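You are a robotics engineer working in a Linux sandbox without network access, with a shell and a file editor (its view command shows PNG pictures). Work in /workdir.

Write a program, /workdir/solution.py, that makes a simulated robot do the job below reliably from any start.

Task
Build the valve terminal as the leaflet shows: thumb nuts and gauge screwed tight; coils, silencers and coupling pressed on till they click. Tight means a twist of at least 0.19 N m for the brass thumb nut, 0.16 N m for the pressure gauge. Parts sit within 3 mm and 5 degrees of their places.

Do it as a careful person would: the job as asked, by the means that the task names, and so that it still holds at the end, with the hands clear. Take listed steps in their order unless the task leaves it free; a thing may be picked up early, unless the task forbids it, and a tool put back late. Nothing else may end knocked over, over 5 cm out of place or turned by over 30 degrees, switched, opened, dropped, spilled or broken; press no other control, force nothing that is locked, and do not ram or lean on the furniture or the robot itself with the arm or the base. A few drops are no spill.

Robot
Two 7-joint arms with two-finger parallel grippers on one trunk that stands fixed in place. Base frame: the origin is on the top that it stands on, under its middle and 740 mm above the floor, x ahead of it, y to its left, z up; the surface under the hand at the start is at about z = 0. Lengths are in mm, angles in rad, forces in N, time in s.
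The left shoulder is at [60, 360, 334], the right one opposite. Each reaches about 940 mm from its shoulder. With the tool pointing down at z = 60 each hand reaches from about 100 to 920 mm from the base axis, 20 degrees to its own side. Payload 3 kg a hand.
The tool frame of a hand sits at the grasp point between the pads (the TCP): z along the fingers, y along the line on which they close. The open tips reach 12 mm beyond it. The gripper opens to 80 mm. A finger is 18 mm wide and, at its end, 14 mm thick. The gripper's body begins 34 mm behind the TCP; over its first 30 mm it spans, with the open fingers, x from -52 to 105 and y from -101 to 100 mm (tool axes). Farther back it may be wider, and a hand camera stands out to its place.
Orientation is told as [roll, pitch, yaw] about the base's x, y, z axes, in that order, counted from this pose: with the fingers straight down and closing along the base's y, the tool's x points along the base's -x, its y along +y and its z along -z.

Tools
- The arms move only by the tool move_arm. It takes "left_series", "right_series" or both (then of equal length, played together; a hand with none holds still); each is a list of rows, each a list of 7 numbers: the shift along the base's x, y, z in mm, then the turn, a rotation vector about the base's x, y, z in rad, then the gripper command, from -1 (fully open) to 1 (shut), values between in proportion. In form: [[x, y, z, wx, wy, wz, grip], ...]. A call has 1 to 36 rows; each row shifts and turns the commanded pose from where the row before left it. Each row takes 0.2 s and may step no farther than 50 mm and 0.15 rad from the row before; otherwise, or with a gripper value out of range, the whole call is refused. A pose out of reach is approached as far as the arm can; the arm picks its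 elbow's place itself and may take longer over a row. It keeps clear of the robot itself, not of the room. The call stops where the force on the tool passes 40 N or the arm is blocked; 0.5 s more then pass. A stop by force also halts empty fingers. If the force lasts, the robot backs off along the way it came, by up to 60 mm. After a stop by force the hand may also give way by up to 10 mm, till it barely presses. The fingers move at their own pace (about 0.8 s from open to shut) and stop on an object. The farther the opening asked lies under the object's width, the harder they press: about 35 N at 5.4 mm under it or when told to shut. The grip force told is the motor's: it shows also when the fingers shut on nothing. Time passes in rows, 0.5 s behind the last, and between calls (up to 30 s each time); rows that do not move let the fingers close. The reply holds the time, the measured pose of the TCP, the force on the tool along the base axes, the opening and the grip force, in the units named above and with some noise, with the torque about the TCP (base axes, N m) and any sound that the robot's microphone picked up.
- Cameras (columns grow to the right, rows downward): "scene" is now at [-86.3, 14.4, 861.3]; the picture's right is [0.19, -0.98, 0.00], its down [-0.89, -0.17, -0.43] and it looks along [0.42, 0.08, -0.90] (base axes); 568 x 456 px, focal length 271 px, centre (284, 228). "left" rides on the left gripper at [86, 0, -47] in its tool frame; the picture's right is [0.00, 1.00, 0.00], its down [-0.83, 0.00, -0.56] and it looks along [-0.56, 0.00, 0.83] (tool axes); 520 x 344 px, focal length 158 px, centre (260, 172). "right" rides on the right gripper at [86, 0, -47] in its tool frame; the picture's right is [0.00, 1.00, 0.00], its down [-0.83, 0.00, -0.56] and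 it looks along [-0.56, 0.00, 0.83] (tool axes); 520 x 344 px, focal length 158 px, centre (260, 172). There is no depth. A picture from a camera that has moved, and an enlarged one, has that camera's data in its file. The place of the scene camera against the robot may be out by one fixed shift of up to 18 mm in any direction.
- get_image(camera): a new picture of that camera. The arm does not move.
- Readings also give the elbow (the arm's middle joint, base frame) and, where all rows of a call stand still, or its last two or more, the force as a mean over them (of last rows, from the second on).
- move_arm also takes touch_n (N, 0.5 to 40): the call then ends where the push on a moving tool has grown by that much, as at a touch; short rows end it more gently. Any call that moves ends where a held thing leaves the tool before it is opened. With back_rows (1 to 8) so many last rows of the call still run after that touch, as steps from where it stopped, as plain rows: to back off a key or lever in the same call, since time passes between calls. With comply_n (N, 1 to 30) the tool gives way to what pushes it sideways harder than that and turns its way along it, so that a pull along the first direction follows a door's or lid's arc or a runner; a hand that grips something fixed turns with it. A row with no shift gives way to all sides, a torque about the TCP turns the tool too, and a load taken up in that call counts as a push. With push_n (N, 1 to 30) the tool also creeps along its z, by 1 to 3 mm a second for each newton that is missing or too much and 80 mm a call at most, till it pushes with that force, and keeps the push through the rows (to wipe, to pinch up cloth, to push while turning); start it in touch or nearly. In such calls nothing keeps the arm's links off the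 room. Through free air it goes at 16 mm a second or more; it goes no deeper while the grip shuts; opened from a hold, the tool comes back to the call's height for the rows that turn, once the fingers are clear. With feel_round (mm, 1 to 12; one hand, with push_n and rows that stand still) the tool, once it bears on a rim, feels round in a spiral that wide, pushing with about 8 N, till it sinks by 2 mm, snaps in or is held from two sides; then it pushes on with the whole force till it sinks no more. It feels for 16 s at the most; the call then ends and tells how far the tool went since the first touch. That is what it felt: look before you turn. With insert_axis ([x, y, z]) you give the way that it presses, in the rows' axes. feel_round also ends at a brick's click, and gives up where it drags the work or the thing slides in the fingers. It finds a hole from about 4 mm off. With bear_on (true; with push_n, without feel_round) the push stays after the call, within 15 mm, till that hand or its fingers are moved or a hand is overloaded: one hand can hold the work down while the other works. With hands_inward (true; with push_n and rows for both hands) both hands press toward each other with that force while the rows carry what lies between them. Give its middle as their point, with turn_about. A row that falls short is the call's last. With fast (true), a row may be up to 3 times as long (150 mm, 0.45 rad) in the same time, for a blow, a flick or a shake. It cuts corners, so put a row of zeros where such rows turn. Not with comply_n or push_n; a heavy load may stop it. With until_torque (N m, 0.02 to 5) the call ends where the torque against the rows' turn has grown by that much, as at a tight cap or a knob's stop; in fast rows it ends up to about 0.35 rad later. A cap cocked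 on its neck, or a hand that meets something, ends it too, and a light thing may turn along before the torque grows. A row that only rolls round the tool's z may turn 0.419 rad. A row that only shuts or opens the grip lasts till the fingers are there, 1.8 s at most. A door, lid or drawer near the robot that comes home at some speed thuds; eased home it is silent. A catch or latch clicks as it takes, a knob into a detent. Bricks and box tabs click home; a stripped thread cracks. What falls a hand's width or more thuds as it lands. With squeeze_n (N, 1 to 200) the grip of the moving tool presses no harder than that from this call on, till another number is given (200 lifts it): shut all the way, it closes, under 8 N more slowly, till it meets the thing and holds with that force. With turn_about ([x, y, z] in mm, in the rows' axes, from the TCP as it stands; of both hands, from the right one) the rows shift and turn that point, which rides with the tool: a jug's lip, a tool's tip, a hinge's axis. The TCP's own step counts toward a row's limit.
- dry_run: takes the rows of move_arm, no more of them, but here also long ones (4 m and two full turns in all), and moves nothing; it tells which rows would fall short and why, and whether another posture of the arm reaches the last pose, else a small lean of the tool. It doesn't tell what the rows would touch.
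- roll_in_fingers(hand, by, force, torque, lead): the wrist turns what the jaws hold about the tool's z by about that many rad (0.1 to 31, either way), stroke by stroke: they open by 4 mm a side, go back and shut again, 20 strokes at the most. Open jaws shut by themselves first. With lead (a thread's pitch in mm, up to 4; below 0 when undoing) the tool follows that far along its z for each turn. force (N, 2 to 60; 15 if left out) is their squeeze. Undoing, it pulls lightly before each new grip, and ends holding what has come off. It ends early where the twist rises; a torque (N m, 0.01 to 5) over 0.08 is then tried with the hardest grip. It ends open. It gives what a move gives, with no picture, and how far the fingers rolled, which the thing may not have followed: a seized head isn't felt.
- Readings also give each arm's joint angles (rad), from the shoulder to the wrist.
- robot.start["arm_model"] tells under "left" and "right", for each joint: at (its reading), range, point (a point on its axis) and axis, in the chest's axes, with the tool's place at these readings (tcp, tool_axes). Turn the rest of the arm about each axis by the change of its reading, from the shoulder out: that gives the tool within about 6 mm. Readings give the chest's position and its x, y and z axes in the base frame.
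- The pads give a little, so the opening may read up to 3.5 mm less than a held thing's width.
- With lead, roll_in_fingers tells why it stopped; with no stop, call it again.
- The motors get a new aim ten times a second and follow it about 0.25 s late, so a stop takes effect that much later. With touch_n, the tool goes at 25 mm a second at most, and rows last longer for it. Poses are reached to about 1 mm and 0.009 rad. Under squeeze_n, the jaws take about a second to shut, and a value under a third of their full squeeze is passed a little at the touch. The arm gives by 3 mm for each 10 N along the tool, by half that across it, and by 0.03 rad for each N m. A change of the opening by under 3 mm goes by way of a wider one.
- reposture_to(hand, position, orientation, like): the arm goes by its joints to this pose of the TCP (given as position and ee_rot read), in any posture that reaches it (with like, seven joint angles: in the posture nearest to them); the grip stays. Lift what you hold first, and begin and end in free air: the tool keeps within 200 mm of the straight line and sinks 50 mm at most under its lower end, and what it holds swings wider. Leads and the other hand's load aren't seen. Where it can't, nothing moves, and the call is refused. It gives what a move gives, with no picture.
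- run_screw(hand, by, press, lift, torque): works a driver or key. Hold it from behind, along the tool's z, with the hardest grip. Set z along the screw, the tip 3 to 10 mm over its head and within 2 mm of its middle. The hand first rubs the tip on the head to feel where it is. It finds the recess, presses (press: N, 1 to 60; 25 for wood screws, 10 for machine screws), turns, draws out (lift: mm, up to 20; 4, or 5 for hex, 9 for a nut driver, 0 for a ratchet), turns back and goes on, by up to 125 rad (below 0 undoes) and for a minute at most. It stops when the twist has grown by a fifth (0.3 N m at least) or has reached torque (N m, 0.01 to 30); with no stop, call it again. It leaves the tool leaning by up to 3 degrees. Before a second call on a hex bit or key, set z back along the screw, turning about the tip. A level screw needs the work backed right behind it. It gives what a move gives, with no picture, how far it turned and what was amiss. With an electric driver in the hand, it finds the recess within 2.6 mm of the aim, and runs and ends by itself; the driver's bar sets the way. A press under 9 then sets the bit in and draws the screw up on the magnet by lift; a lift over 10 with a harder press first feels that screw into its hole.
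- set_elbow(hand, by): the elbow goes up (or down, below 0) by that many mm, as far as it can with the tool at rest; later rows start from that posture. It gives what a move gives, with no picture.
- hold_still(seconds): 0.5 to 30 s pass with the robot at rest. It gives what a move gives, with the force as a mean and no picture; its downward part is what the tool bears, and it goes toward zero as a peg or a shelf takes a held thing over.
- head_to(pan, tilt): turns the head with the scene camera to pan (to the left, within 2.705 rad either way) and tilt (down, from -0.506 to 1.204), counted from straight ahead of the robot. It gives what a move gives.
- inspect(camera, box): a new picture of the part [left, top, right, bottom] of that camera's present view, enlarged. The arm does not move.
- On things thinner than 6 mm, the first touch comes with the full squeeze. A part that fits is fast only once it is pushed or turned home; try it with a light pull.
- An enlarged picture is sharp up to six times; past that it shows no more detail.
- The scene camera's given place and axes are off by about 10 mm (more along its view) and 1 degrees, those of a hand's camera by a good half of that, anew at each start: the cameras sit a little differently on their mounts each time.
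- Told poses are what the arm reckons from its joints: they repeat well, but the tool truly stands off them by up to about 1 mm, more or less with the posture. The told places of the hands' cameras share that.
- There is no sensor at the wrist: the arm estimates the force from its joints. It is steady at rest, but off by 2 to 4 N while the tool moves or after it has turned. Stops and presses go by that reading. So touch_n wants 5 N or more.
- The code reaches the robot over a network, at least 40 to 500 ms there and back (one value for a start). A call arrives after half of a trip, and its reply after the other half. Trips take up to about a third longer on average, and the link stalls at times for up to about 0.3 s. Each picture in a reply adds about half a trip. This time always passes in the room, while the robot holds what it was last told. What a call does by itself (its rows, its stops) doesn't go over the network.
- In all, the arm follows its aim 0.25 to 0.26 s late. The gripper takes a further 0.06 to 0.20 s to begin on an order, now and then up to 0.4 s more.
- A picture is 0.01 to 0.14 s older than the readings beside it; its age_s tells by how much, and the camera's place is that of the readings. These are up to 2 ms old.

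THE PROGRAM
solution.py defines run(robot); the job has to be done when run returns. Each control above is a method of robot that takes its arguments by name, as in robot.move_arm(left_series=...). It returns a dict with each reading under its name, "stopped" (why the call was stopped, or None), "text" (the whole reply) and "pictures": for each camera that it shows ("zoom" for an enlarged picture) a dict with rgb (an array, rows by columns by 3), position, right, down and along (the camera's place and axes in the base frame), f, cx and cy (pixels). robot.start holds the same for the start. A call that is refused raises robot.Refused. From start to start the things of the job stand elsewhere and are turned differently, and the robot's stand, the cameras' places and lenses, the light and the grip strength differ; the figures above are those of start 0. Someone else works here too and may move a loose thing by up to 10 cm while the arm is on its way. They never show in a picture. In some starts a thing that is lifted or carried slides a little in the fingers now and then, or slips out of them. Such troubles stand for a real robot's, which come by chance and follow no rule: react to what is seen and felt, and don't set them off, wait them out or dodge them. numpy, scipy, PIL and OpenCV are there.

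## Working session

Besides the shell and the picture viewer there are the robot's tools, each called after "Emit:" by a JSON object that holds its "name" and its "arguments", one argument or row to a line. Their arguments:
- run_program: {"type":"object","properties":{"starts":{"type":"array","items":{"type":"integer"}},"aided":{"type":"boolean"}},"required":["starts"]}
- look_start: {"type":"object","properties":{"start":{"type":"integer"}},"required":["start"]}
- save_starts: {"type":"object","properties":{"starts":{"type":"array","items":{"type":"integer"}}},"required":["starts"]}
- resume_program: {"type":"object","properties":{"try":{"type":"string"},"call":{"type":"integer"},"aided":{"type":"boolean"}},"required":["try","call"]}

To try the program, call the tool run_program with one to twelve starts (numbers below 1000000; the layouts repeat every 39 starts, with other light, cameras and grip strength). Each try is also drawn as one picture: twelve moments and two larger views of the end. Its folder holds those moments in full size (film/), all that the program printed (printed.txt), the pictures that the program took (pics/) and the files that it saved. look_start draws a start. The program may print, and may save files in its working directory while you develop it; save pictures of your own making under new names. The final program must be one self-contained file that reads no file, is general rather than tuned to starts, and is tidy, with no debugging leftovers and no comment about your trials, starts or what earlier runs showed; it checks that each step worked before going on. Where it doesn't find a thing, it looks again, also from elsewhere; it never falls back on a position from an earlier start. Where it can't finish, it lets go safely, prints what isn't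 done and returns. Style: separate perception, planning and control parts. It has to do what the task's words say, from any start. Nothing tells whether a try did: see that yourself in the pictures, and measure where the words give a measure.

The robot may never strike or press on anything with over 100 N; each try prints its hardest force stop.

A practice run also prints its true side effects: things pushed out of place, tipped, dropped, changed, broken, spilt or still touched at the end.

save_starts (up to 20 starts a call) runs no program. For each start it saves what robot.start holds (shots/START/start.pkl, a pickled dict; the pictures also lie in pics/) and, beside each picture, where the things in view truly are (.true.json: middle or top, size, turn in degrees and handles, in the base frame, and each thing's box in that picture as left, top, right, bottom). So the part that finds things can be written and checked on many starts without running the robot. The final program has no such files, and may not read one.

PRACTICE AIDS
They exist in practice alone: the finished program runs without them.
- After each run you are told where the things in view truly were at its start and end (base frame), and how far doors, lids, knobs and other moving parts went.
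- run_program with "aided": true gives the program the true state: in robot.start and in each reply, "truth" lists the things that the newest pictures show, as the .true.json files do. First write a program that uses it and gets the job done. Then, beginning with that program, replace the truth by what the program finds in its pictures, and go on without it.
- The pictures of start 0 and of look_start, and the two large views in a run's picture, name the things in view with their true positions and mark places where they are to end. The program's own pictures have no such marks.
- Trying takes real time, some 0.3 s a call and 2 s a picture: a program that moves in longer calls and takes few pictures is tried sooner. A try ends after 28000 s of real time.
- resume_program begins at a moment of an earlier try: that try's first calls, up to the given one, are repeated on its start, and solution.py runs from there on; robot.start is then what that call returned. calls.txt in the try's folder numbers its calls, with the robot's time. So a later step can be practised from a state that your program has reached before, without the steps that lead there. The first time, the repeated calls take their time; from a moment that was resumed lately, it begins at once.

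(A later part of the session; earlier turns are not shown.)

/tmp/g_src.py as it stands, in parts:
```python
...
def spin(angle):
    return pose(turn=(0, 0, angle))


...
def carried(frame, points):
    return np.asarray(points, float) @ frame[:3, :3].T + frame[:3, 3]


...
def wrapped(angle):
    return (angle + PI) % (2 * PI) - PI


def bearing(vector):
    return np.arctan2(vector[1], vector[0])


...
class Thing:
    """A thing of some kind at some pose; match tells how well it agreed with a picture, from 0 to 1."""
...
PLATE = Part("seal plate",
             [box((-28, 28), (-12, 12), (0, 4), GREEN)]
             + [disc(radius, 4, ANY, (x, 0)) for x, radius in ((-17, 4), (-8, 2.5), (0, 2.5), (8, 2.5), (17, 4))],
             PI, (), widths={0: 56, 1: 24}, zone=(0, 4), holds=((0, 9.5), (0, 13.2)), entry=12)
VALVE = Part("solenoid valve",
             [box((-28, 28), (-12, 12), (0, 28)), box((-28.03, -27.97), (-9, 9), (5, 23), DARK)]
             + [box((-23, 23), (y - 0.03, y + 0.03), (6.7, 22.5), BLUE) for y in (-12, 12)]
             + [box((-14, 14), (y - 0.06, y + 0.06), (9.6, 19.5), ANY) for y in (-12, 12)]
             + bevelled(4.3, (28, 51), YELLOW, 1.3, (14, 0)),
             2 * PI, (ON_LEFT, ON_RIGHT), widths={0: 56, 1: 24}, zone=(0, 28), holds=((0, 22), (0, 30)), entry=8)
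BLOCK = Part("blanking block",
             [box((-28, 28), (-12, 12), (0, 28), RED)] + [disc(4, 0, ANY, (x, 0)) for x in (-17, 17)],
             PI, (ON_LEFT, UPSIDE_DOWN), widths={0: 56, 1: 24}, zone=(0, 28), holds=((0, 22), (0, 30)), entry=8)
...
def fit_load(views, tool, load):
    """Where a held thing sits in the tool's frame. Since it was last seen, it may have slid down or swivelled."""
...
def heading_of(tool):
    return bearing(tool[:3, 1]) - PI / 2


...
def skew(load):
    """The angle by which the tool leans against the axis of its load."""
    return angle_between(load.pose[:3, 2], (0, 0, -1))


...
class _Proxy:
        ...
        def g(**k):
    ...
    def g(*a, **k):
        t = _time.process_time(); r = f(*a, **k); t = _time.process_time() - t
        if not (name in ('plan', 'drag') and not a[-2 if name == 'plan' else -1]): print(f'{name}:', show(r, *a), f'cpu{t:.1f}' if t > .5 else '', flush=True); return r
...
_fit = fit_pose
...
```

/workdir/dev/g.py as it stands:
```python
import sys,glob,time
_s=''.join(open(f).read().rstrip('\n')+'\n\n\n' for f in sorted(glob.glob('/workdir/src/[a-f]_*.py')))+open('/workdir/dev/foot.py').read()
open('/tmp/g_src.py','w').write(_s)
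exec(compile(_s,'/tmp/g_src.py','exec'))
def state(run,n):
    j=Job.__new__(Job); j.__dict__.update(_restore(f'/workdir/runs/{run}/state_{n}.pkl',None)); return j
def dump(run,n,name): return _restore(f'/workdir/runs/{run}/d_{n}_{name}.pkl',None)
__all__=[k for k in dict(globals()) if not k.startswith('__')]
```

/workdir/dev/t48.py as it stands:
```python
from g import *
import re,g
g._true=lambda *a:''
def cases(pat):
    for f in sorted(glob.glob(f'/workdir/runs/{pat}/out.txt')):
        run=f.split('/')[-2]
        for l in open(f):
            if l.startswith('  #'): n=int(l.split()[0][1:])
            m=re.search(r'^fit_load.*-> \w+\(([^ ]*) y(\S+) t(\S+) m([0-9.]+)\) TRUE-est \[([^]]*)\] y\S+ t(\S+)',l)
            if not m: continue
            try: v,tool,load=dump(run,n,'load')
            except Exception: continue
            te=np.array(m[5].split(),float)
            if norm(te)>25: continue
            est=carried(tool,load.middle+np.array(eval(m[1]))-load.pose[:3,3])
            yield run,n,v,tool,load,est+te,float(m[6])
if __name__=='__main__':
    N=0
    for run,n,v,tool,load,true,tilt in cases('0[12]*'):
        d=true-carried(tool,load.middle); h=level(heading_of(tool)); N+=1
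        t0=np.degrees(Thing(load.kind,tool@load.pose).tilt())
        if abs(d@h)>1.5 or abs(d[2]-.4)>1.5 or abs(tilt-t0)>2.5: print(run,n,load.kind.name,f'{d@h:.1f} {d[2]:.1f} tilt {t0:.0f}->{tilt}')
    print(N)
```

```bash
cd /workdir && cat dev/t49.py; sed -n '/^def fit_load/,/^def find_leaflet/p' src/c_perception.py | head -60; grep -n "^ON_LEVEL\|^IN_FINGERS\|^FREE" src/c_perception.py
```

```text
from t48 import *
import io,contextlib
E=[]
for run,n,v,tool,load,true,tilt in cases('0[12]*'):
    if run=='018_start14' or load.match<1: continue
    with contextlib.redirect_stdout(io.StringIO()): f=fit_load(v,tool,load)
    d=true-carried(tool,f.middle); h=level(heading_of(tool)); E.append([d@h,d[2],(true-carried(tool,load.middle))@h])
    t0=np.degrees(Thing(load.kind,tool@f.pose).tilt())
    if abs(d@h)>1.4 or abs(d[2]-.4)>1.4 or abs(tilt-t0)>2 or f.match<.5: print(run,n,load.kind.name,f'{d@h:.1f} {d[2]:.1f} tilt {t0:.0f} true {tilt} m{f.match:.2f}')
    if norm(d)<2:
      for dz in (3,6):
        l2=Thing(load.kind,inv(tool)@raised(tool@f.pose,dz))
        with contextlib.redirect_stdout(io.StringIO()): f2=fit_load(v,tool,l2)
        e=carried(tool,f2.pose[:3,3])-carried(tool,f.pose[:3,3])
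        if abs(e@h)>.8 or abs(e[2])>1.5: print('   slide',dz,run,n,load.kind.name,f'{e@h:.1f} {e[2]:.1f} m{f2.match:.2f}')
print(len(E),np.mean(E,0),np.std(E,0))
def fit_load(views, tool, load):
    """Where a held thing sits in the tool's frame. Since it was last seen, it may have slid down or swivelled."""
    expected, kind = tool @ load.pose, load.kind
    freedom = dict(axes=spin(bearing(tool[:3, 1]))[:3, :3],
                   pivot=np.clip(carried(inv(load.pose), (0, 0, 4)), kind.corners.min(0), kind.corners.max(0)))
    firm = fit_pose(views, Thing(kind, expected), (0.12, 0.12, 0.04, 0.002, 0.001, 0.004), reach=1.5, **freedom)
    tries = [(firm.match + 0.12, firm)]
    for drop in (1, 5, 9) if firm.match < 0.75 else ():
        slid = fit_pose(views, Thing(kind, raised(expected, -drop)), (0.12, 0.025, 0.5, 0.012, 0.001, 0.004), **freedom)
        tries.append((slid.match - drop / 100, slid))
    best = best_first(tries)[0][1]
    return Thing(kind, inv(tool) @ best.pose, best.match)


def fit_seated(views, thing, others):
    """A part as the views show it on its seat, or above it on its thread. None if they do not show it there."""
    part = thing.kind
    leeway = (0.4, 0.4, 3 if part.thread else 0.4, 0.005, 0.005, 0.02)
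    fits = [fit_pose(views, Thing(part, raised(thing.pose, height)), leeway, others, reach=3.0)
            for height in range(0, part.thread + 1, 3)]
    best = max(fits, key=lambda fit: fit.match)
    shift = best.pose[:3, 3] - thing.pose[:3, 3]
    return best if best.match > 0.45 and norm(shift[:2]) < 2.5 and shift[2] < part.thread + 2 else None


class Bench:
    """What is known of the bench: the manifold, the parts seated on it, and all that lies or stands round it."""

    def __init__(self, frames):
        self.frames = frames  # the manifold's pose as each arm has measured it, the nearer arm's first
        self.frame = next(iter(frames.values()))
        self.fixed, self.keep_out, self.seated, self.loose = [], [Thing(SURROUNDINGS, self.frame)], [], []
        area = surface(WORK_AREA, 25)
        self.spots = carried(self.frame, area[area[:, 2] == 0])
        self.fix(Thing(MANIFOLD, self.frame))

    def fix(self, thing):
        """Notes a thing that stays where it is. No part is looked for under it."""
        self.fixed.append(thing)
        self.spots = self.spots[KDTree(thing.points()[:, :2]).query(self.spots[:, :2])[0] > 15]
        self.seen = np.zeros(len(self.spots), bool)

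    def things(self):
        return self.fixed + self.keep_out + self.seated + self.loose

    def seat(self, step, side):
        return self.frames[side] @ step.seat

    def on_seat(self, step):
        seat = self.frame @ step.seat
        return next((thing for thing in self.seated
                     if thing.kind is step.part and norm(thing.pose[:2, 3] - seat[:2, 3]) < 8), None)

    def built(self):
        return self.fixed + self.seated

    def in_view(self, ground, points):
        return ground.shows(points) & ~hidden(points, ground.eye, self.built())

    def has_room_for(self, thing):
405:ON_LEVEL = (5, 5, 0.1, 0.002, 0.002, 0.2)  # the leeway of a thing that rests on a known level
```

```bash
cd /workdir/dev && export OMP_NUM_THREADS=1 OPENBLAS_NUM_THREADS=1 && cat t48.py | head -24; cat > t62.py <<'E'
from t48 import *
import io,contextlib,collections
C=collections.defaultdict(list)
for run,n,v,tool,load,true,tilt in cases('025*'):
    if load.match<1 or skew(load)>.1: continue
    with contextlib.redirect_stdout(io.StringIO()): f=fit_load(v,tool,load)
    d=(true-carried(tool,load.middle))@tool[:3,:3]; e=f.middle-load.middle
    if norm(d)<4: C[load.kind.name].append([*d,*e]); 
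    if load.kind is PLATE: print(run[9:],n,'%.1f %.1f %.1f | %.1f %.1f'%(*d,e[0],e[2]),f'h{np.degrees(wrapped(heading_of(tool))):.0f}',end=' ;; ')
print()
for k,v in C.items(): v=np.array(v); print(k,len(v),v.mean(0).round(1),v.std(0).round(1))
E
python t62.py
```

```text
from g import *
import re,g
g._true=lambda *a:''
def cases(pat):
    for f in sorted(glob.glob(f'/workdir/runs/{pat}/out.txt')):
        run=f.split('/')[-2]
        for l in open(f):
            if l.startswith('  #'): n=int(l.split()[0][1:])
            m=re.search(r'^fit_load.*-> \w+\(([^ ]*) y(\S+) t(\S+) m([0-9.]+)\) TRUE-est \[([^]]*)\] y\S+ t(\S+)',l)
            if not m: continue
            try: v,tool,load=dump(run,n,'load')
            except Exception: continue
            te=np.array(m[5].split(),float)
            if norm(te)>25: continue
            est=carried(tool,load.middle+np.array(eval(m[1]))-load.pose[:3,3])
            yield run,n,v,tool,load,est+te,float(m[6])
if __name__=='__main__':
    N=0
    for run,n,v,tool,load,true,tilt in cases('0[12]*'):
        d=true-carried(tool,load.middle); h=level(heading_of(tool)); N+=1
        t0=np.degrees(Thing(load.kind,tool@load.pose).tilt())
        if abs(d@h)>1.5 or abs(d[2]-.4)>1.5 or abs(tilt-t0)>2.5: print(run,n,load.kind.name,f'{d@h:.1f} {d[2]:.1f} tilt {t0:.0f}->{tilt}')
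    print(N)
39 97 -1.7 0.1 -0.8 | 0.0 -1.6 h-90 ;; 39 121 0.9 0.4 0.4 | 0.4 0.1 h90 ;; 39 151 0.8 -0.2 -0.1 | 0.1 0.0 h-90 ;; 39 173 1.8 -0.1 -0.7 | 0.0 0.7 h90 ;; 45 113 -0.1 0.3 -0.2 | 0.1 0.0 h-90 ;; 45 133 0.4 -0.2 -0.9 | -0.2 -0.0 h90 ;; 45 164 0.3 -0.4 -0.2 | -0.1 -0.0 h-90 ;; 45 182 0.3 -0.6 0.1 | 0.1 0.0 h90 ;; 47 116 0.8 -0.8 -0.7 | 0.2 0.0 h-90 ;; 47 134 1.9 -0.8 -0.2 | -0.2 1.3 h-0 ;; 47 204 0.7 -0.7 -0.4 | 0.3 0.0 h-90 ;; 47 234 -1.5 1.0 0.2 | -0.1 -0.0 h90 ;; 50 93 0.3 -0.4 -0.8 | -0.0 -0.0 h-91 ;; 50 128 -0.7 -0.3 -0.3 | 0.3 0.1 h90 ;; 50 146 0.7 -0.2 -0.3 | 0.1 0.0 h-90 ;; 50 167 0.1 -0.4 -1.0 | 0.1 0.0 h90 ;; 55 97 1.6 -0.3 -0.0 | 0.2 0.0 h-90 ;; 55 124 -1.3 0.3 -0.4 | 0.1 0.0 h90 ;; 55 167 0.9 -0.7 -0.3 | 0.0 0.0 h-90 ;; 55 200 1.5 -0.1 0.0 | 0.0 1.3 h-0 ;; 55 217 -0.1 -0.1 -0.4 | -0.1 -0.0 h90 ;; 56 90 -0.6 -0.1 0.1 | 0.0 -0.8 h-90 ;; 56 108 -0.5 0.4 0.1 | 0.3 0.0 h90 ;; 56 136 0.4 0.0 -0.6 | 0.0 0.0 h-90 ;; 56 166 -0.5 0.4 -0.7 | -0.2 -0.0 h90 ;; 58 140 -0.6 0.9 -0.5 | 0.2 -1.0 h-89 ;; 58 166 -0.5 -0.5 -2.1 | 0.3 -2.0 h90 ;; 58 202 -1.4 0.4 -0.4 | 0.2 -0.9 h-89 ;; 58 223 0.0 -0.0 -0.6 | 0.1 0.0 h91 ;; 82 112 1.2 -0.4 1.2 | 0.0 0.8 h-91 ;; 82 142 -0.3 0.4 -0.2 | -0.2 -0.0 h90 ;; 82 160 0.7 0.1 -0.4 | 0.0 -0.8 h-90 ;; 83 103 -1.5 -0.3 -0.4 | 0.0 -1.4 h-90 ;; 83 132 -1.8 -0.8 -0.0 | -0.0 -0.0 h90 ;; 83 172 1.1 0.2 0.4 | -0.0 1.8 h-0 ;; 83 196 -0.8 0.2 -0.4 | 0.0 -0.6 h-90 ;; 83 282 0.3 -0.2 -0.3 | 0.0 1.2 h90 ;; 83 338 0.8 -0.6 -0.5 | 0.0 1.1 h89 ;; 88 145 -0.3 -0.5 0.0 | -0.1 -0.0 h-90 ;; 88 166 1.0 -0.0 -0.1 | 0.4 0.1 h90 ;; 88 189 1.2 -0.2 0.2 | 0.2 0.0 h-90 ;; 88 223 0.0 0.7 0.8 | 0.1 0.0 h90 ;; 92 94 -0.6 0.0 -0.1 | -0.0 -0.0 h-90 ;; 92 129 -0.0 -0.4 -0.9 | -0.4 -0.1 h90 ;; 92 156 1.7 0.2 -1.1 | -0.1 0.9 h-90 ;; 92 177 -0.3 0.0 -0.1 | -0.2 -0.0 h90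 ;; 93 102 1.3 -0.1 0.2 | 0.2 0.0 h-90 ;; 93 144 0.4 -0.0 3.0 | -0.0 4.1 h90 ;; 93 181 -0.4 -0.0 -0.1 | -0.1 -0.0 h-90 ;; 93 216 -0.9 -0.2 0.1 | -0.1 -0.0 h90 ;; 
seal plate 50 [ 0.1 -0.1 -0.2  0.  -0.   0.1] [0.9 0.4 0.7 0.2 0.1 0.9]
solenoid valve 32 [-0.1 -0.2 -0.1 -0.1  0.  -0.1] [0.8 0.4 0.6 0.3 0.2 0.5]
blanking block 11 [-0.1 -0.1 -0.2  0.   0.  -0.3] [0.8 0.5 0.5 0.1 0.1 0.8]
thumb nut 10 [-0.1 -0.1 -0.  -0.  -0.   0.3] [0.7 0.5 0.4 0.  0.  0.5]
valve coil 20 [-0.3 -0.3 -0.6 -0.  -0.1  0. ] [0.9 0.5 0.4 0.  0.1 0.2]
clamp bar 7 [-0.8 -0.2 -0.3  0.  -0.2 -0. ] [0.7 0.1 0.3 0.  0.4 0. ]
pressure gauge 7 [-0.2  0.1 -0.   0.  -0.  -0.1] [1.1 0.3 0.7 0.1 0.1 1.3]
silencer 5 [-0.   0.3 -0.3 -0.   0.1  0.3] [0.3 0.2 0.5 0.  0.1 0.5]
```

```bash
cd /workdir/dev && export OMP_NUM_THREADS=1 OPENBLAS_NUM_THREADS=1 && cat > t63.py <<'E'
from t48 import *
import collections
CS=[c for c in cases('02[25]*') if c[4].match==1 and skew(c[4])<.1 and norm(c[5]-carried(c[3],c[4].middle))<2.6]
def firm(views,tool,load,lee,reach):
    expected, kind = tool @ load.pose, load.kind
    freedom = dict(axes=spin(bearing(tool[:3, 1]))[:3, :3],pivot=np.clip(carried(inv(load.pose), (0, 0, 4)), kind.corners.min(0), kind.corners.max(0)))
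    return g._fit(views, Thing(kind, expected), lee, reach=reach, **freedom)
for lee,reach in (((.001,)*6,1.5),((0.12, 0.12, 0.04, 0.002, 0.001, 0.004),1.5),((0.12, 0.12, 0.04, 0.002, 0.001, 0.004),2.5),((0.12, 0.3, 0.04, 0.002, 0.001, 0.004),2.5),((0.12, 0.3, 0.1, 0.002, 0.001, 0.004),2.5),((0.12, 0.3, 0.04, 0.0005, 0.001, 0.004),2.5),((0.12, 1, 0.04, 0.002, 0.001, 0.004),2.5),((0.12, 1, 1, 0.002, 0.001, 0.004),2.5)):
    C=collections.defaultdict(list)
    for run,n,v,tool,load,true,tilt in CS:
        f=firm(v,tool,load,lee,reach); C[load.kind.name.split()[-1]].append([((true-f.middle)@tool[:3,:3])[0],f.match])
    print(lee[1:4],reach,' '.join(f'{k} {np.sqrt(np.mean(np.array(v)[:,0]**2)):.2f}/{np.mean(v,0)[1]:.2f}' for k,v in C.items()))
E
python t63.py
```

```text
(0.001, 0.001, 0.001) 1.5 nut 0.66/0.58 plate 0.95/0.54 valve 0.81/0.59 block 0.80/0.45 bar 0.90/0.61 coil 0.85/0.60 gauge 1.05/0.37 silencer 0.32/0.47
(0.12, 0.04, 0.002) 1.5 nut 0.65/0.61 plate 0.89/0.64 valve 0.81/0.78 block 0.75/0.53 bar 0.90/0.70 coil 0.84/0.66 gauge 1.05/0.42 silencer 0.32/0.58
(0.12, 0.04, 0.002) 2.5 nut 0.65/0.61 plate 0.89/0.64 valve 0.81/0.78 block 0.75/0.53 bar 0.90/0.72 coil 0.84/0.66 gauge 1.05/0.41 silencer 0.32/0.58
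(0.3, 0.04, 0.002) 2.5 nut 0.62/0.73 plate 0.81/0.76 valve 0.82/0.87 block 0.49/0.69 bar 0.83/0.74 coil 0.81/0.72 gauge 0.87/0.50 silencer 0.28/0.67
(0.3, 0.1, 0.002) 2.5 nut 0.62/0.76 plate 0.78/0.77 valve 0.75/0.87 block 0.50/0.70 bar 0.82/0.74 coil 0.80/0.72 gauge 0.79/0.54 silencer 0.27/0.68
(0.3, 0.04, 0.0005) 2.5 nut 0.62/0.73 plate 0.81/0.76 valve 0.81/0.86 block 0.49/0.69 bar 0.83/0.73 coil 0.81/0.72 gauge 0.87/0.49 silencer 0.28/0.67
(1, 0.04, 0.002) 2.5 nut 0.94/0.82 plate 0.93/0.77 valve 0.88/0.87 block 0.64/0.69 bar 0.85/0.85 coil 0.82/0.74 gauge 0.90/0.61 silencer 0.49/0.71
(1, 1, 0.002) 2.5 nut 0.75/0.82 plate 1.19/0.78 valve 0.77/0.90 block 0.98/0.74 bar 0.87/0.86 coil 0.83/0.76 gauge 0.65/0.65 silencer 0.37/0.73
```

```bash
cd /workdir/dev && export OMP_NUM_THREADS=1 OPENBLAS_NUM_THREADS=1 && sed -i '/^for lee,reach/,$d' t63.py && cat > t64.py <<'E'
from t63 import *
C=collections.defaultdict(list)
for run,n,v,tool,load,true,tilt in CS:
    f=firm(v,tool,load,(0.3, 2, 0.01, 0.0005, 0.001, 0.004),2.5)
    if run<'025' or load.kind not in (PLATE,VALVE,BLOCK): continue
    C[run[9:],round((inv(v[0].told)@v[0].pose)[0,3],1)].append(f"{load.kind.name.split()[-1][0]}{((true-carried(tool,load.middle))@tool[:3,:3])[0]:+.1f}/{((f.middle-carried(tool,load.middle))@tool[:3,:3])[0]:+.1f}")
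for k,v in C.items(): print(k[0],k[1],' '.join(v))
E
python t64.py
```

```text
39 4.2 p-1.7/-2.6 p+0.9/+1.1 p+0.8/+0.4 p+1.8/+0.8 v-0.3/-0.4 v+0.5/+0.7 b-1.7/-1.8
45 3.0 p-0.1/+0.4 p+0.4/-0.8
45 -1.2 p+0.3/-0.5 p+0.3/+0.3 v-0.7/-0.2 v-0.4/-1.0 b+0.3/+0.0 v-1.0/-1.1
47 -5.0 p+0.8/+0.4 p+1.9/+1.2 p+0.7/+0.5 p-1.5/-0.2 v-1.2/-1.0 v-0.3/+1.3 b+0.9/+1.0 v+0.4/-0.4
50 -0.2 p+0.3/-0.1 p-0.7/+0.8 p+0.7/+0.6 p+0.1/+0.3 v+1.1/-0.1 v+0.1/+2.3 b+0.4/+0.1 v+0.0/+0.3
55 0.0 p+1.6/+0.7 p-1.3/+0.4 p+0.9/+0.0
55 1.0 p+1.5/+1.7 p-0.1/-0.2 v-0.2/-0.3 v+1.3/+1.6 v-0.8/-1.6
56 5.2 p-0.6/-1.5 p-0.5/+1.0
56 -4.0 p+0.4/+0.2 p-0.5/-0.5 v+0.3/-0.9 v+0.9/+0.0
58 0.5 p-0.6/-1.4 p-0.5/-2.8 p-1.4/-1.4 p+0.0/+0.2 v-0.2/+0.5 v+0.2/+1.0 b-0.5/-1.1
82 1.2 p+1.2/+1.1 p-0.3/-0.6 p+0.7/-1.4 v+0.4/-0.7 v+1.0/+0.2 b-0.4/-0.5 v+0.0/-1.0
83 -7.0 p-1.5/-2.6 p-1.8/-0.1 p+0.3/+1.7 v-1.9/-2.4 v-0.6/+0.5
83 -3.3 p+1.1/+2.6 p-0.8/-1.2 p+0.8/+1.5 v-0.8/-0.3 b-1.0/-0.0
88 -10.0 p-0.3/-0.4 p+1.0/+0.8 p+1.2/+0.7 v+0.2/-0.9 v+0.9/+0.3 b+1.0/+0.3
88 -0.7 p+0.0/+0.1
92 5.3 p-0.6/-0.2 b-0.7/-0.2
92 1.4 p-0.0/-1.3 p+1.7/+1.3 p-0.3/-0.9 v+0.0/+0.7 v-2.1/-2.8 b+0.9/+0.7 v-0.7/-1.2
93 -2.9 p+1.3/+1.0 p-0.4/-0.9 v-0.0/-0.4 v+1.1/-0.5
93 -5.7 p-0.9/-0.2 b-0.7/-2.5 v-0.3/+0.7
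```

```bash
cd /workdir && wc -l src/*.py && cat src/f_job.py
```

```text
   179 src/a_geometry.py
   161 src/b_things.py
   534 src/c_perception.py
   683 src/d_planning.py
   217 src/e_control.py
   412 src/f_job.py
  2186 total
# ======================================================================================================================
# The job
# ======================================================================================================================

def around(point, reach, height=0.0):
    """The corners of a box on the table round a point."""
    return np.array([*point[:2], height / 2]) + CORNERS * (reach, reach, height / 2)


class Job:
    """Works through the leaflet's steps with one arm at a time, while the other waits at the side."""

    ATTEMPTS = 20

    def __init__(self, robot):
        self.robot, self.scene = robot, Camera(robot, "scene")
        self.arms = {side: Arm(robot, side) for side in SIDES}
        self.arm = self.bench = self.planner = None
        self.aim = self.last_seen = None
        self.agenda, self.astray, self.unconfirmed, self.failures = list(agenda()), False, False, 0

    # Getting to know the bench ----------------------------------------------------------------------------------------

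    def overview(self, pan, points):
        self.robot.head_to(pan=pan, tilt=1.2)
        told = camera_pose(self.robot.get_image(camera="scene")["pictures"]["scene"])
        screens = MAST + [each for arm in self.arms.values() for each in arm.links.screens(arm.joints)]
        return self.scene.views(told, points, 4.2, screens)

    def sight_manifold(self):
        """Finds the manifold with the scene camera. Gives it, the head's pan and the views."""
        region = np.array([350, 0, 0]) + CORNERS * (270, 700, 0)
        for pan, yaws in ((0, 3), (0.5, 105), (-0.5, 105)):
            views = self.overview(pan, region)
            manifold = find_manifold(views, region.min(0), region.max(0), 0.03 * np.arange(-yaws, yaws + 1))
            if manifold and manifold.match > 0.5:
                return manifold, pan, views
        raise Mishap("the manifold was not found")

    def calibrate_hand(self, arm, manifold):
        """Finds how a hand's camera sits on its mount. Gives the manifold's pose as that arm measures it, or None."""
        room = Room([Thing(SURROUNDINGS, manifold), usual_leaflet(manifold)])
        top = carried(manifold, MANIFOLD.solids[0].middle + CORNERS * (80, 125, 14))
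        views, sightings = [], []
        for tool in calibration_poses(arm.links, manifold):
            if arm.gets_to(tool, room):
                view, = arm.look(top)
                yaws = bearing(manifold[:3, 0]) + 0.03 * np.arange(-1, 2)
                sighting = find_manifold([view], top.min(0) - 30, top.max(0) + 30, yaws)
                views.append(view)
                if sighting:
                    sightings.append((view, sighting.pose))
        arm.park(room)
        arm.camera.correction, measured = calibrate_closely(views, sightings, manifold) or (np.eye(4), None)
        return measured

    def prepare(self):
        """Parks the arms, calibrates the cameras on the manifold, and takes stock of the bench."""
        for arm in self.arms.values():
            arm.rise(308)
            arm.move(drawn_in(arm.links, arm.aim, 420))
            arm.park(Room([Thing(UNSEEN, pose())]))
        sighting, self.pan, views = self.sight_manifold()
        frames, rough = {}, raised(sighting.pose, -sighting.pose[2, 3])
        for arm in sorted(self.arms.values(), key=lambda arm: arm.links.polar(rough)[0]):
            frame = self.calibrate_hand(arm, next(iter(frames.values()), rough))
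            if frame is not None:
                frames[arm.side] = frame
        if not frames:
            raise Mishap("neither hand's camera made out the manifold")
        self.bench = Bench(frames)
        self.planner = Planner(self.bench)
        self.scene.correction = calibrate(views, [(views[0], sighting.pose)], self.bench.frame, 0.01)[0]
        views = self.overview(self.pan, self.bench.spots)
        behind = around(carried(self.bench.frame, (280, 0, 0)), 280)
        leaflet = find_leaflet(Ground(views, behind.min(0), behind.max(0)), self.bench.frame)
        self.bench.fix(leaflet or usual_leaflet(self.bench.frame))
        self.bench.take_stock(views, self.bench.spots)
        return True

    def use(self, side):
        """Makes one arm, or none, the working one, after parking the one that has worked so far."""
        if self.arm and self.arm.side != side:
            self.arm.park(self.planner.room())
        self.arm = self.arms.get(side)

    def look_over(self, point, heading=0.0):
        """Takes stock round a point with a hand's camera."""
        room, busy = self.planner.room(), self.arm and self.arm.side
        options = [(cost + (side != busy), side, tool) for side, links in self.planner.arms.items()
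                   for cost, tool in itertools.islice(lookouts(links, point * (1, 1, 0), heading, room), 2)]
        self.bench.seen |= norm(self.bench.spots[:, :2] - point[:2], axis=1) < 40
        for _, side, tool in sorted(options, key=lambda option: option[0]):
            self.use(side)
            self.arm.asked = 80.0
            if self.arm.gets_to(tool, room):
                self.bench.take_stock(self.arm.look(around(point, 200, 50), 1.9), around(point, 240))
                return

    def search(self):
        """Looks about ever more widely, pausing after each look. A part that has gone astray is looked for first."""
        if self.astray:
            self.look_over(self.last_seen, heading_of(self.arm.tool))
            self.astray = False
        yield
        if self.last_seen is not None:
            for heading in (PI / 2, -PI / 2):
                self.look_over(self.last_seen, heading)
                yield
            self.use(None)
            self.bench.seen[:] = False
            self.bench.take_stock(self.overview(self.pan, self.bench.spots), self.bench.spots)
            yield
        for heading in (0.0, PI):
            while (spot := blind_spot(self.bench.spots[~self.bench.seen], self.bench.frame)) is not None:
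                self.look_over(spot, heading)
                yield
            self.bench.seen[:] = heading > 0

    # Taking a part ----------------------------------------------------------------------------------------------------

    def choose(self, step, things):
        """A plan for one of the things that the step can use, else for one that is in the way of these."""
        busy, parts = self.arm and self.arm.side, [thing for thing in things if thing.kind in PARTS]
        wanted = [thing for thing in parts if thing.kind is step.part]
        plan = (self.planner.plan(step, list(filter(self.planner.is_urgent, parts)), busy)
                or self.planner.plan(step, wanted, busy) or self.planner.drag(wanted))
        hemmed_in = [thing for thing in self.bench.loose if thing.kind is step.part]
        for reach in (35, 110):
            plan = plan or self.planner.plan(step, [thing for thing in parts if thing.kind is not step.part
                                                    and distance(thing.points(), hemmed_in) < reach], busy)
        if wanted and not plan:
            self.last_seen = wanted[0].middle
        return plan

    def go_above(self, plan):
        self.use(plan.side)
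        self.aim, self.last_seen, self.arm.asked = plan.pick.tool, plan.thing.middle, min(plan.pick.opening, 80.0)
        self.arm.travel(lifted(self.aim, plan.grasp and plan.grasp.load), self.planner.room(), then=[self.aim])

    def approach(self, step):
        """Brings a hand over a part for the step. Gives a plan made from a close look at it, and that look."""
        for _ in self.search():
            for _ in range(4):
                plan = self.choose(step, self.bench.loose)
                if not plan:
                    break
                self.go_above(plan)
                views = self.arm.look(np.vstack([around(plan.thing.middle, 65, 30), plan.thing.points()]))
                plan.thing.match = 0.0
                found = self.bench.take_stock(views, around(plan.thing.middle, 170))
                plan = self.choose(step, [thing for thing in found if norm(thing.middle - plan.thing.middle) < 35])
                if plan and plan.side == self.arm.side:
                    if norm(difference(self.aim, plan.pick.tool)[1]) > 0.15:
                        self.go_above(plan)
                    return plan, views
        raise LookupError(f"no {step.part.name} was found that the hands can take")

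    def drag(self, plan):
        """Presses on a part with the fingertips and draws it over the table."""
        arm, tool = self.arm, plan.pick.tool
        arm.move(lifted(tool), raised(tool, 10))
        arm.settle(raised(tool, 4))
        arm.press(7, 1.4)
        arm.play(between(arm.aim, moved(arm.aim, plan.drag), 5), push_n=7)
        self.bench.loose.remove(plan.thing)
        self.bench.loose.append(Thing(plan.thing.kind, moved(plan.thing.pose, plan.drag)))
        arm.rise()

    def fetch(self, plan, views):
        """Takes up a part, after a last look from just above it."""
        arm, thing = self.arm, plan.thing
        hover = lifted(plan.pick.tool, height=thing.points()[:, 2].max() + 8)
        arm.move(lifted(hover), hover)
        close = arm.look(carried(thing.pose, thing.kind.middle + CORNERS * (thing.kind.size / 2 + 10)))
        latest = fit_pose(close, thing, ON_LEVEL, self.bench.built())
        if latest.match < 0.4 or norm(latest.middle - thing.middle) > 3:
            self.bench.loose.remove(thing)
            self.astray = True
            raise Mishap(f"the {thing.kind.name} is not where it was seen")
        change = fit_pose(views + close, latest, ON_LEVEL, self.bench.built(), reach=1.5).pose @ inv(thing.pose)
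        if not thing.kind.period and thing.tilt() < 0.3:
            change = pose(carried(change, thing.middle) - thing.middle)
        arm.move(change @ hover)
        arm.settle(change @ plan.pick.tool)
        arm.take(plan.grasp._replace(load=squared(as_held(Thing(thing.kind, change @ thing.pose), arm.tool))))
        self.bench.loose.remove(thing)
        self.failures = 0
        arm.rise()

    # Putting it on ----------------------------------------------------------------------------------------------------

    def check_load(self):
        """Looks how the part sits in the fingers."""
        arm, kind = self.arm, self.arm.load.kind
        if not arm.holds():
            raise Mishap(f"the {kind.name} has left the fingers")
        corners = carried(arm.load.pose, kind.middle + CORNERS * (kind.size / 2 + 8))
        load = fit_load(arm.look(carried(arm.tool, corners)), arm.tool, arm.load)
        if load.match > 0.3:
            arm.grasp = arm.grasp._replace(load=load)

    def carry(self, choose_place, above):
        """Carries the part to just above a place, looking at it on the way and choosing anew if it has slid."""
        arm = self.arm
        for _ in range(3):
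            place, load = choose_place(), arm.load
            if place.tool is None:
                return None
            self.aim = place.tool
            arm.travel(lifted(raised(place.tool, above), load), self.planner.room(), [raised(place.tool, above), place.tool])
            arm.move(raised(place.tool, above + 12))
            self.check_load()
            shift, turn = difference(load.pose, arm.load.pose)
            if norm(shift) < 2 and norm(turn) < 0.05:
                place = place._replace(tool=place.tool @ load.pose @ inv(arm.load.pose))
                arm.settle(raised(place.tool, above), arm.load.pose[:3, 3])
                return place
        raise Mishap(f"the {arm.load.kind.name} keeps sliding in the fingers")

    def set_down(self):
        """Sets the part down in a free place, from which it is easier to take."""
        arm = self.arm
        place = self.carry(lambda: self.planner.resting(arm.side, arm.grasp), 5)
        if not place:
            raise Mishap(f"there is no place to set the {arm.load.kind.name} down")
        arm.press(6, 1.2)
        thing = Thing(arm.load.kind, arm.tool @ arm.load.pose).settled()
        arm.release(place.opening)
        self.bench.loose.append(thing)
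        self.planner.detours.append(thing.kind)
        self.last_seen = thing.middle
        arm.rise()

    def insert(self, step):
        """Pushes the part from just above its seat onto it, or onto the beginning of its thread."""
        arm, part = self.arm, step.part

        def short():
            return (arm.tool @ arm.load.pose)[2, 3] - step.seat[2, 3] - part.thread

        engaged = (part.entry - part.thread) / 2
        room_under_tips = carried(arm.tool, finger_corners(arm.opening))[:, 2].min() - MANIFOLD_TOP - 1.5
        if room_under_tips < short() and not part.clicks:
            arm.play(between(arm.aim, raised(arm.aim, -room_under_tips), 1.4), touch_n=6)
            if short() < engaged:
                return
        clicked, before = False, np.inf
        while not clicked and 1 < short() < before - 1:
            before, clicked = short(), arm.press(8, short() / 12 + 0.8, comply_n=3)
        if not clicked and short() > engaged:
            clicked = arm.press(10, 1, feel_round=3)
        for force in (16, 24, 30) if part.clicks else ():
            if not clicked and short() < engaged:
                clicked = arm.press(force, 1.5, comply_n=3)
        if not clicked and (part.clicks or short() > engaged):
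            raise Mishap(f"the {part.name} stays {short():.1f} mm short of its seat")

    def sight_on_seat(self, step):
        """The part as the hand's camera sees it on its seat or on its thread. None if it does not show there."""
        seat, part = self.bench.seat(step, self.arm.side), step.part
        views = self.arm.look(carried(seat, part.middle + CORNERS * (part.size / 2 + 14)))
        return fit_seated(views, Thing(part, seat), [each for each in self.bench.built()
                                                     if each is not self.bench.on_seat(step)])

    def confirm(self, step):
        """Makes sure that the part is on its seat, looking from other sides if need be."""
        arm, seat = self.arm, self.bench.seat(step, self.arm.side)
        self.last_seen, self.astray = seat[:3, 3], True
        arm.rise()
        others = lookouts(arm.links, seat[:3, 3], heading_of(arm.tool) + PI / 2, self.planner.room())
        for _, tool in [(0, arm.aim), *itertools.islice(others, 0, 4, 3)]:
            if (tool is arm.aim or arm.gets_to(tool, self.planner.room())) and self.sight_on_seat(step):
                self.bench.seated.append(Thing(step.part, raised(seat, step.part.thread)))
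                self.astray = self.unconfirmed = False
                return True
        self.unconfirmed = False
        raise Mishap(f"the {step.part.name} is not seen on its seat")

    def put_on(self, step):
        """Gets a part and puts it on. Tells whether it did, or only moved a part to get at it better."""
        if self.unconfirmed:
            return self.confirm(step)
        if not (self.arm and self.arm.grasp):
            plan, views = self.approach(step)
            if not plan.grasp:
                self.drag(plan)
                return False
            self.fetch(plan, views)
        arm, part = self.arm, step.part
        place = arm.load.kind is part and self.failures < 2 and self.carry(
            lambda: self.planner.seating(arm.side, step, arm.grasp), part.entry - part.thread + 5)
        if not place:
            self.set_down()
            return False
        self.insert(step)
        self.unconfirmed = True
        arm.release(place.opening)
        return self.confirm(step)

    # Screwing ---------------------------------------------------------------------------------------------------------

    def grip_on_thread(self, step, height):
        """Grips the part where it stands on its thread, at a height over its seat. Gives the way to turn it."""
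        stroke = self.planner.stroke(step, self.arm and self.arm.side)
        if not stroke:
            raise LookupError(f"neither hand can turn the {step.part.name}")
        self.use(stroke.side)
        arm, self.aim, self.arm.asked = self.arm, stroke.tool, stroke.opening
        sweep = [moved(stroke.tool, turn=(0, 0, -angle)) for angle in np.linspace(0, stroke.angle, 4)]
        arm.travel(lifted(stroke.tool), self.planner.room(), then=sweep)
        arm.move(raised(stroke.tool, height + 16))
        arm.settle(raised(stroke.tool, height))
        arm.grip(0)
        if abs(arm.opening - step.part.widths[1]) > 3.5:
            raise Mishap(f"the fingers closed to {arm.opening} mm on the {step.part.name}")
        return stroke

    def run_down(self, step, stroke, gap):
        """Turns the gripped part till, by the count of its turns, only a gap is left under it."""
        arm, thing = self.arm, self.bench.on_seat(step)
        while (height := thing.pose[2, 3] - step.seat[2, 3]) > gap + 0.05:
            turned, stopped = arm.screw(min(stroke.angle, (height - gap) / THREAD_PITCH * 2 * PI), 0.45)
            thing.pose = raised(thing.pose, -turned / (2 * PI) * THREAD_PITCH)
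            arm.regrip(raised(stroke.tool, thing.pose[2, 3] - step.seat[2, 3]), stroke.opening)
            if stopped and turned < 0.8:
                break

    def tighten(self, step, stroke):
        """Turns the gripped part slowly till, twice in a row, a fresh grip at once meets more than the twist asked.

        The arm's reading of the twist wanders, hence the margin. It shrinks if the pads slip before it is reached.
        """
        arm, firm, total = self.arm, 0, 0.0
        while firm < 2 and total < 4 * PI:
            margin = np.interp(total, (PI, 3 * PI), (0.14, 0.03))
            turned, stopped = arm.screw(min(stroke.angle, 2.0), TIGHT[step.part] + margin, pace=0.1)
            firm, total = firm + 1 if stopped and turned < 0.6 else 0, total + max(turned, 0.3)
            arm.regrip(stroke.tool, stroke.opening)
        return firm == 2

    def screw(self, step, tight):
        """Screws a part down till it nearly bears on its seat, and then tight if asked."""
        thing = self.bench.on_seat(step)
        stroke = self.grip_on_thread(step, thing.pose[2, 3] - step.seat[2, 3])
        self.run_down(step, stroke, 0.3)
        firm = tight and self.tighten(step, stroke)
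        self.arm.grip(stroke.opening)
        self.arm.rise()
        seen = self.sight_on_seat(step)
        if seen and seen.pose[2, 3] > step.seat[2, 3] + 1.5:
            thing.pose = seen.pose
            raise Mishap(f"the {step.part.name} stays {seen.pose[2, 3] - step.seat[2, 3]:.1f} mm over its seat")
        if tight and not firm:
            raise Mishap(f"the twist on the {step.part.name} does not rise to {TIGHT[step.part]} N m")
        return True

    # The whole --------------------------------------------------------------------------------------------------------

    def recover(self, mishap):
        """Backs away after a mishap, with open fingers unless they still hold their part."""
        print(f"trying again: {mishap}")
        arm = self.arm
        if not arm:
            return
        if self.aim is not None:
            self.planner.setbacks += [(arm.side, self.aim)] * (1 + isinstance(mishap, OutOfReach))
        self.failures += 1
        if arm.grasp and not arm.holds():
            self.last_seen, self.astray = arm.tool[:3, 3], True
        if arm.asked == 0 and not arm.holds():
            arm.release(arm.opening + 8)
        arm.play(between(arm.aim, lifted(arm.aim, arm.load), 15))

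    def persist(self, action, *arguments):
        """Repeats an action until it tells that it has worked."""
        for _ in range(self.ATTEMPTS):
            try:
                if action(*arguments):
                    return
            except (Mishap, self.robot.Refused) as mishap:
                self.recover(mishap)
        raise LookupError("too many attempts have failed")

    def build(self):
        self.persist(self.prepare)
        while self.agenda:
            work, step = self.agenda[0]
            self.last_seen, self.planner.detours = None, []
            if work == PUT_ON:
                self.persist(self.put_on, step)
            else:
                self.persist(self.screw, step, work == TIGHTEN)
            self.agenda.pop(0)

    def withdraw(self):
        """Sets down what the hand may still hold, and parks the arm."""
        if self.arm and self.arm.grasp:
            self.set_down()
        self.use(None)
        return True


def run(robot):
    job = Job(robot)
    for stage in (job.build, lambda: job.persist(job.withdraw)):
        try:
            stage()
        except (Mishap, LookupError, robot.Refused) as trouble:
            print(f"giving up: {trouble}")
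    for work, step in job.agenda:
        print(f"not done: {work} the {step.part.name}")
```

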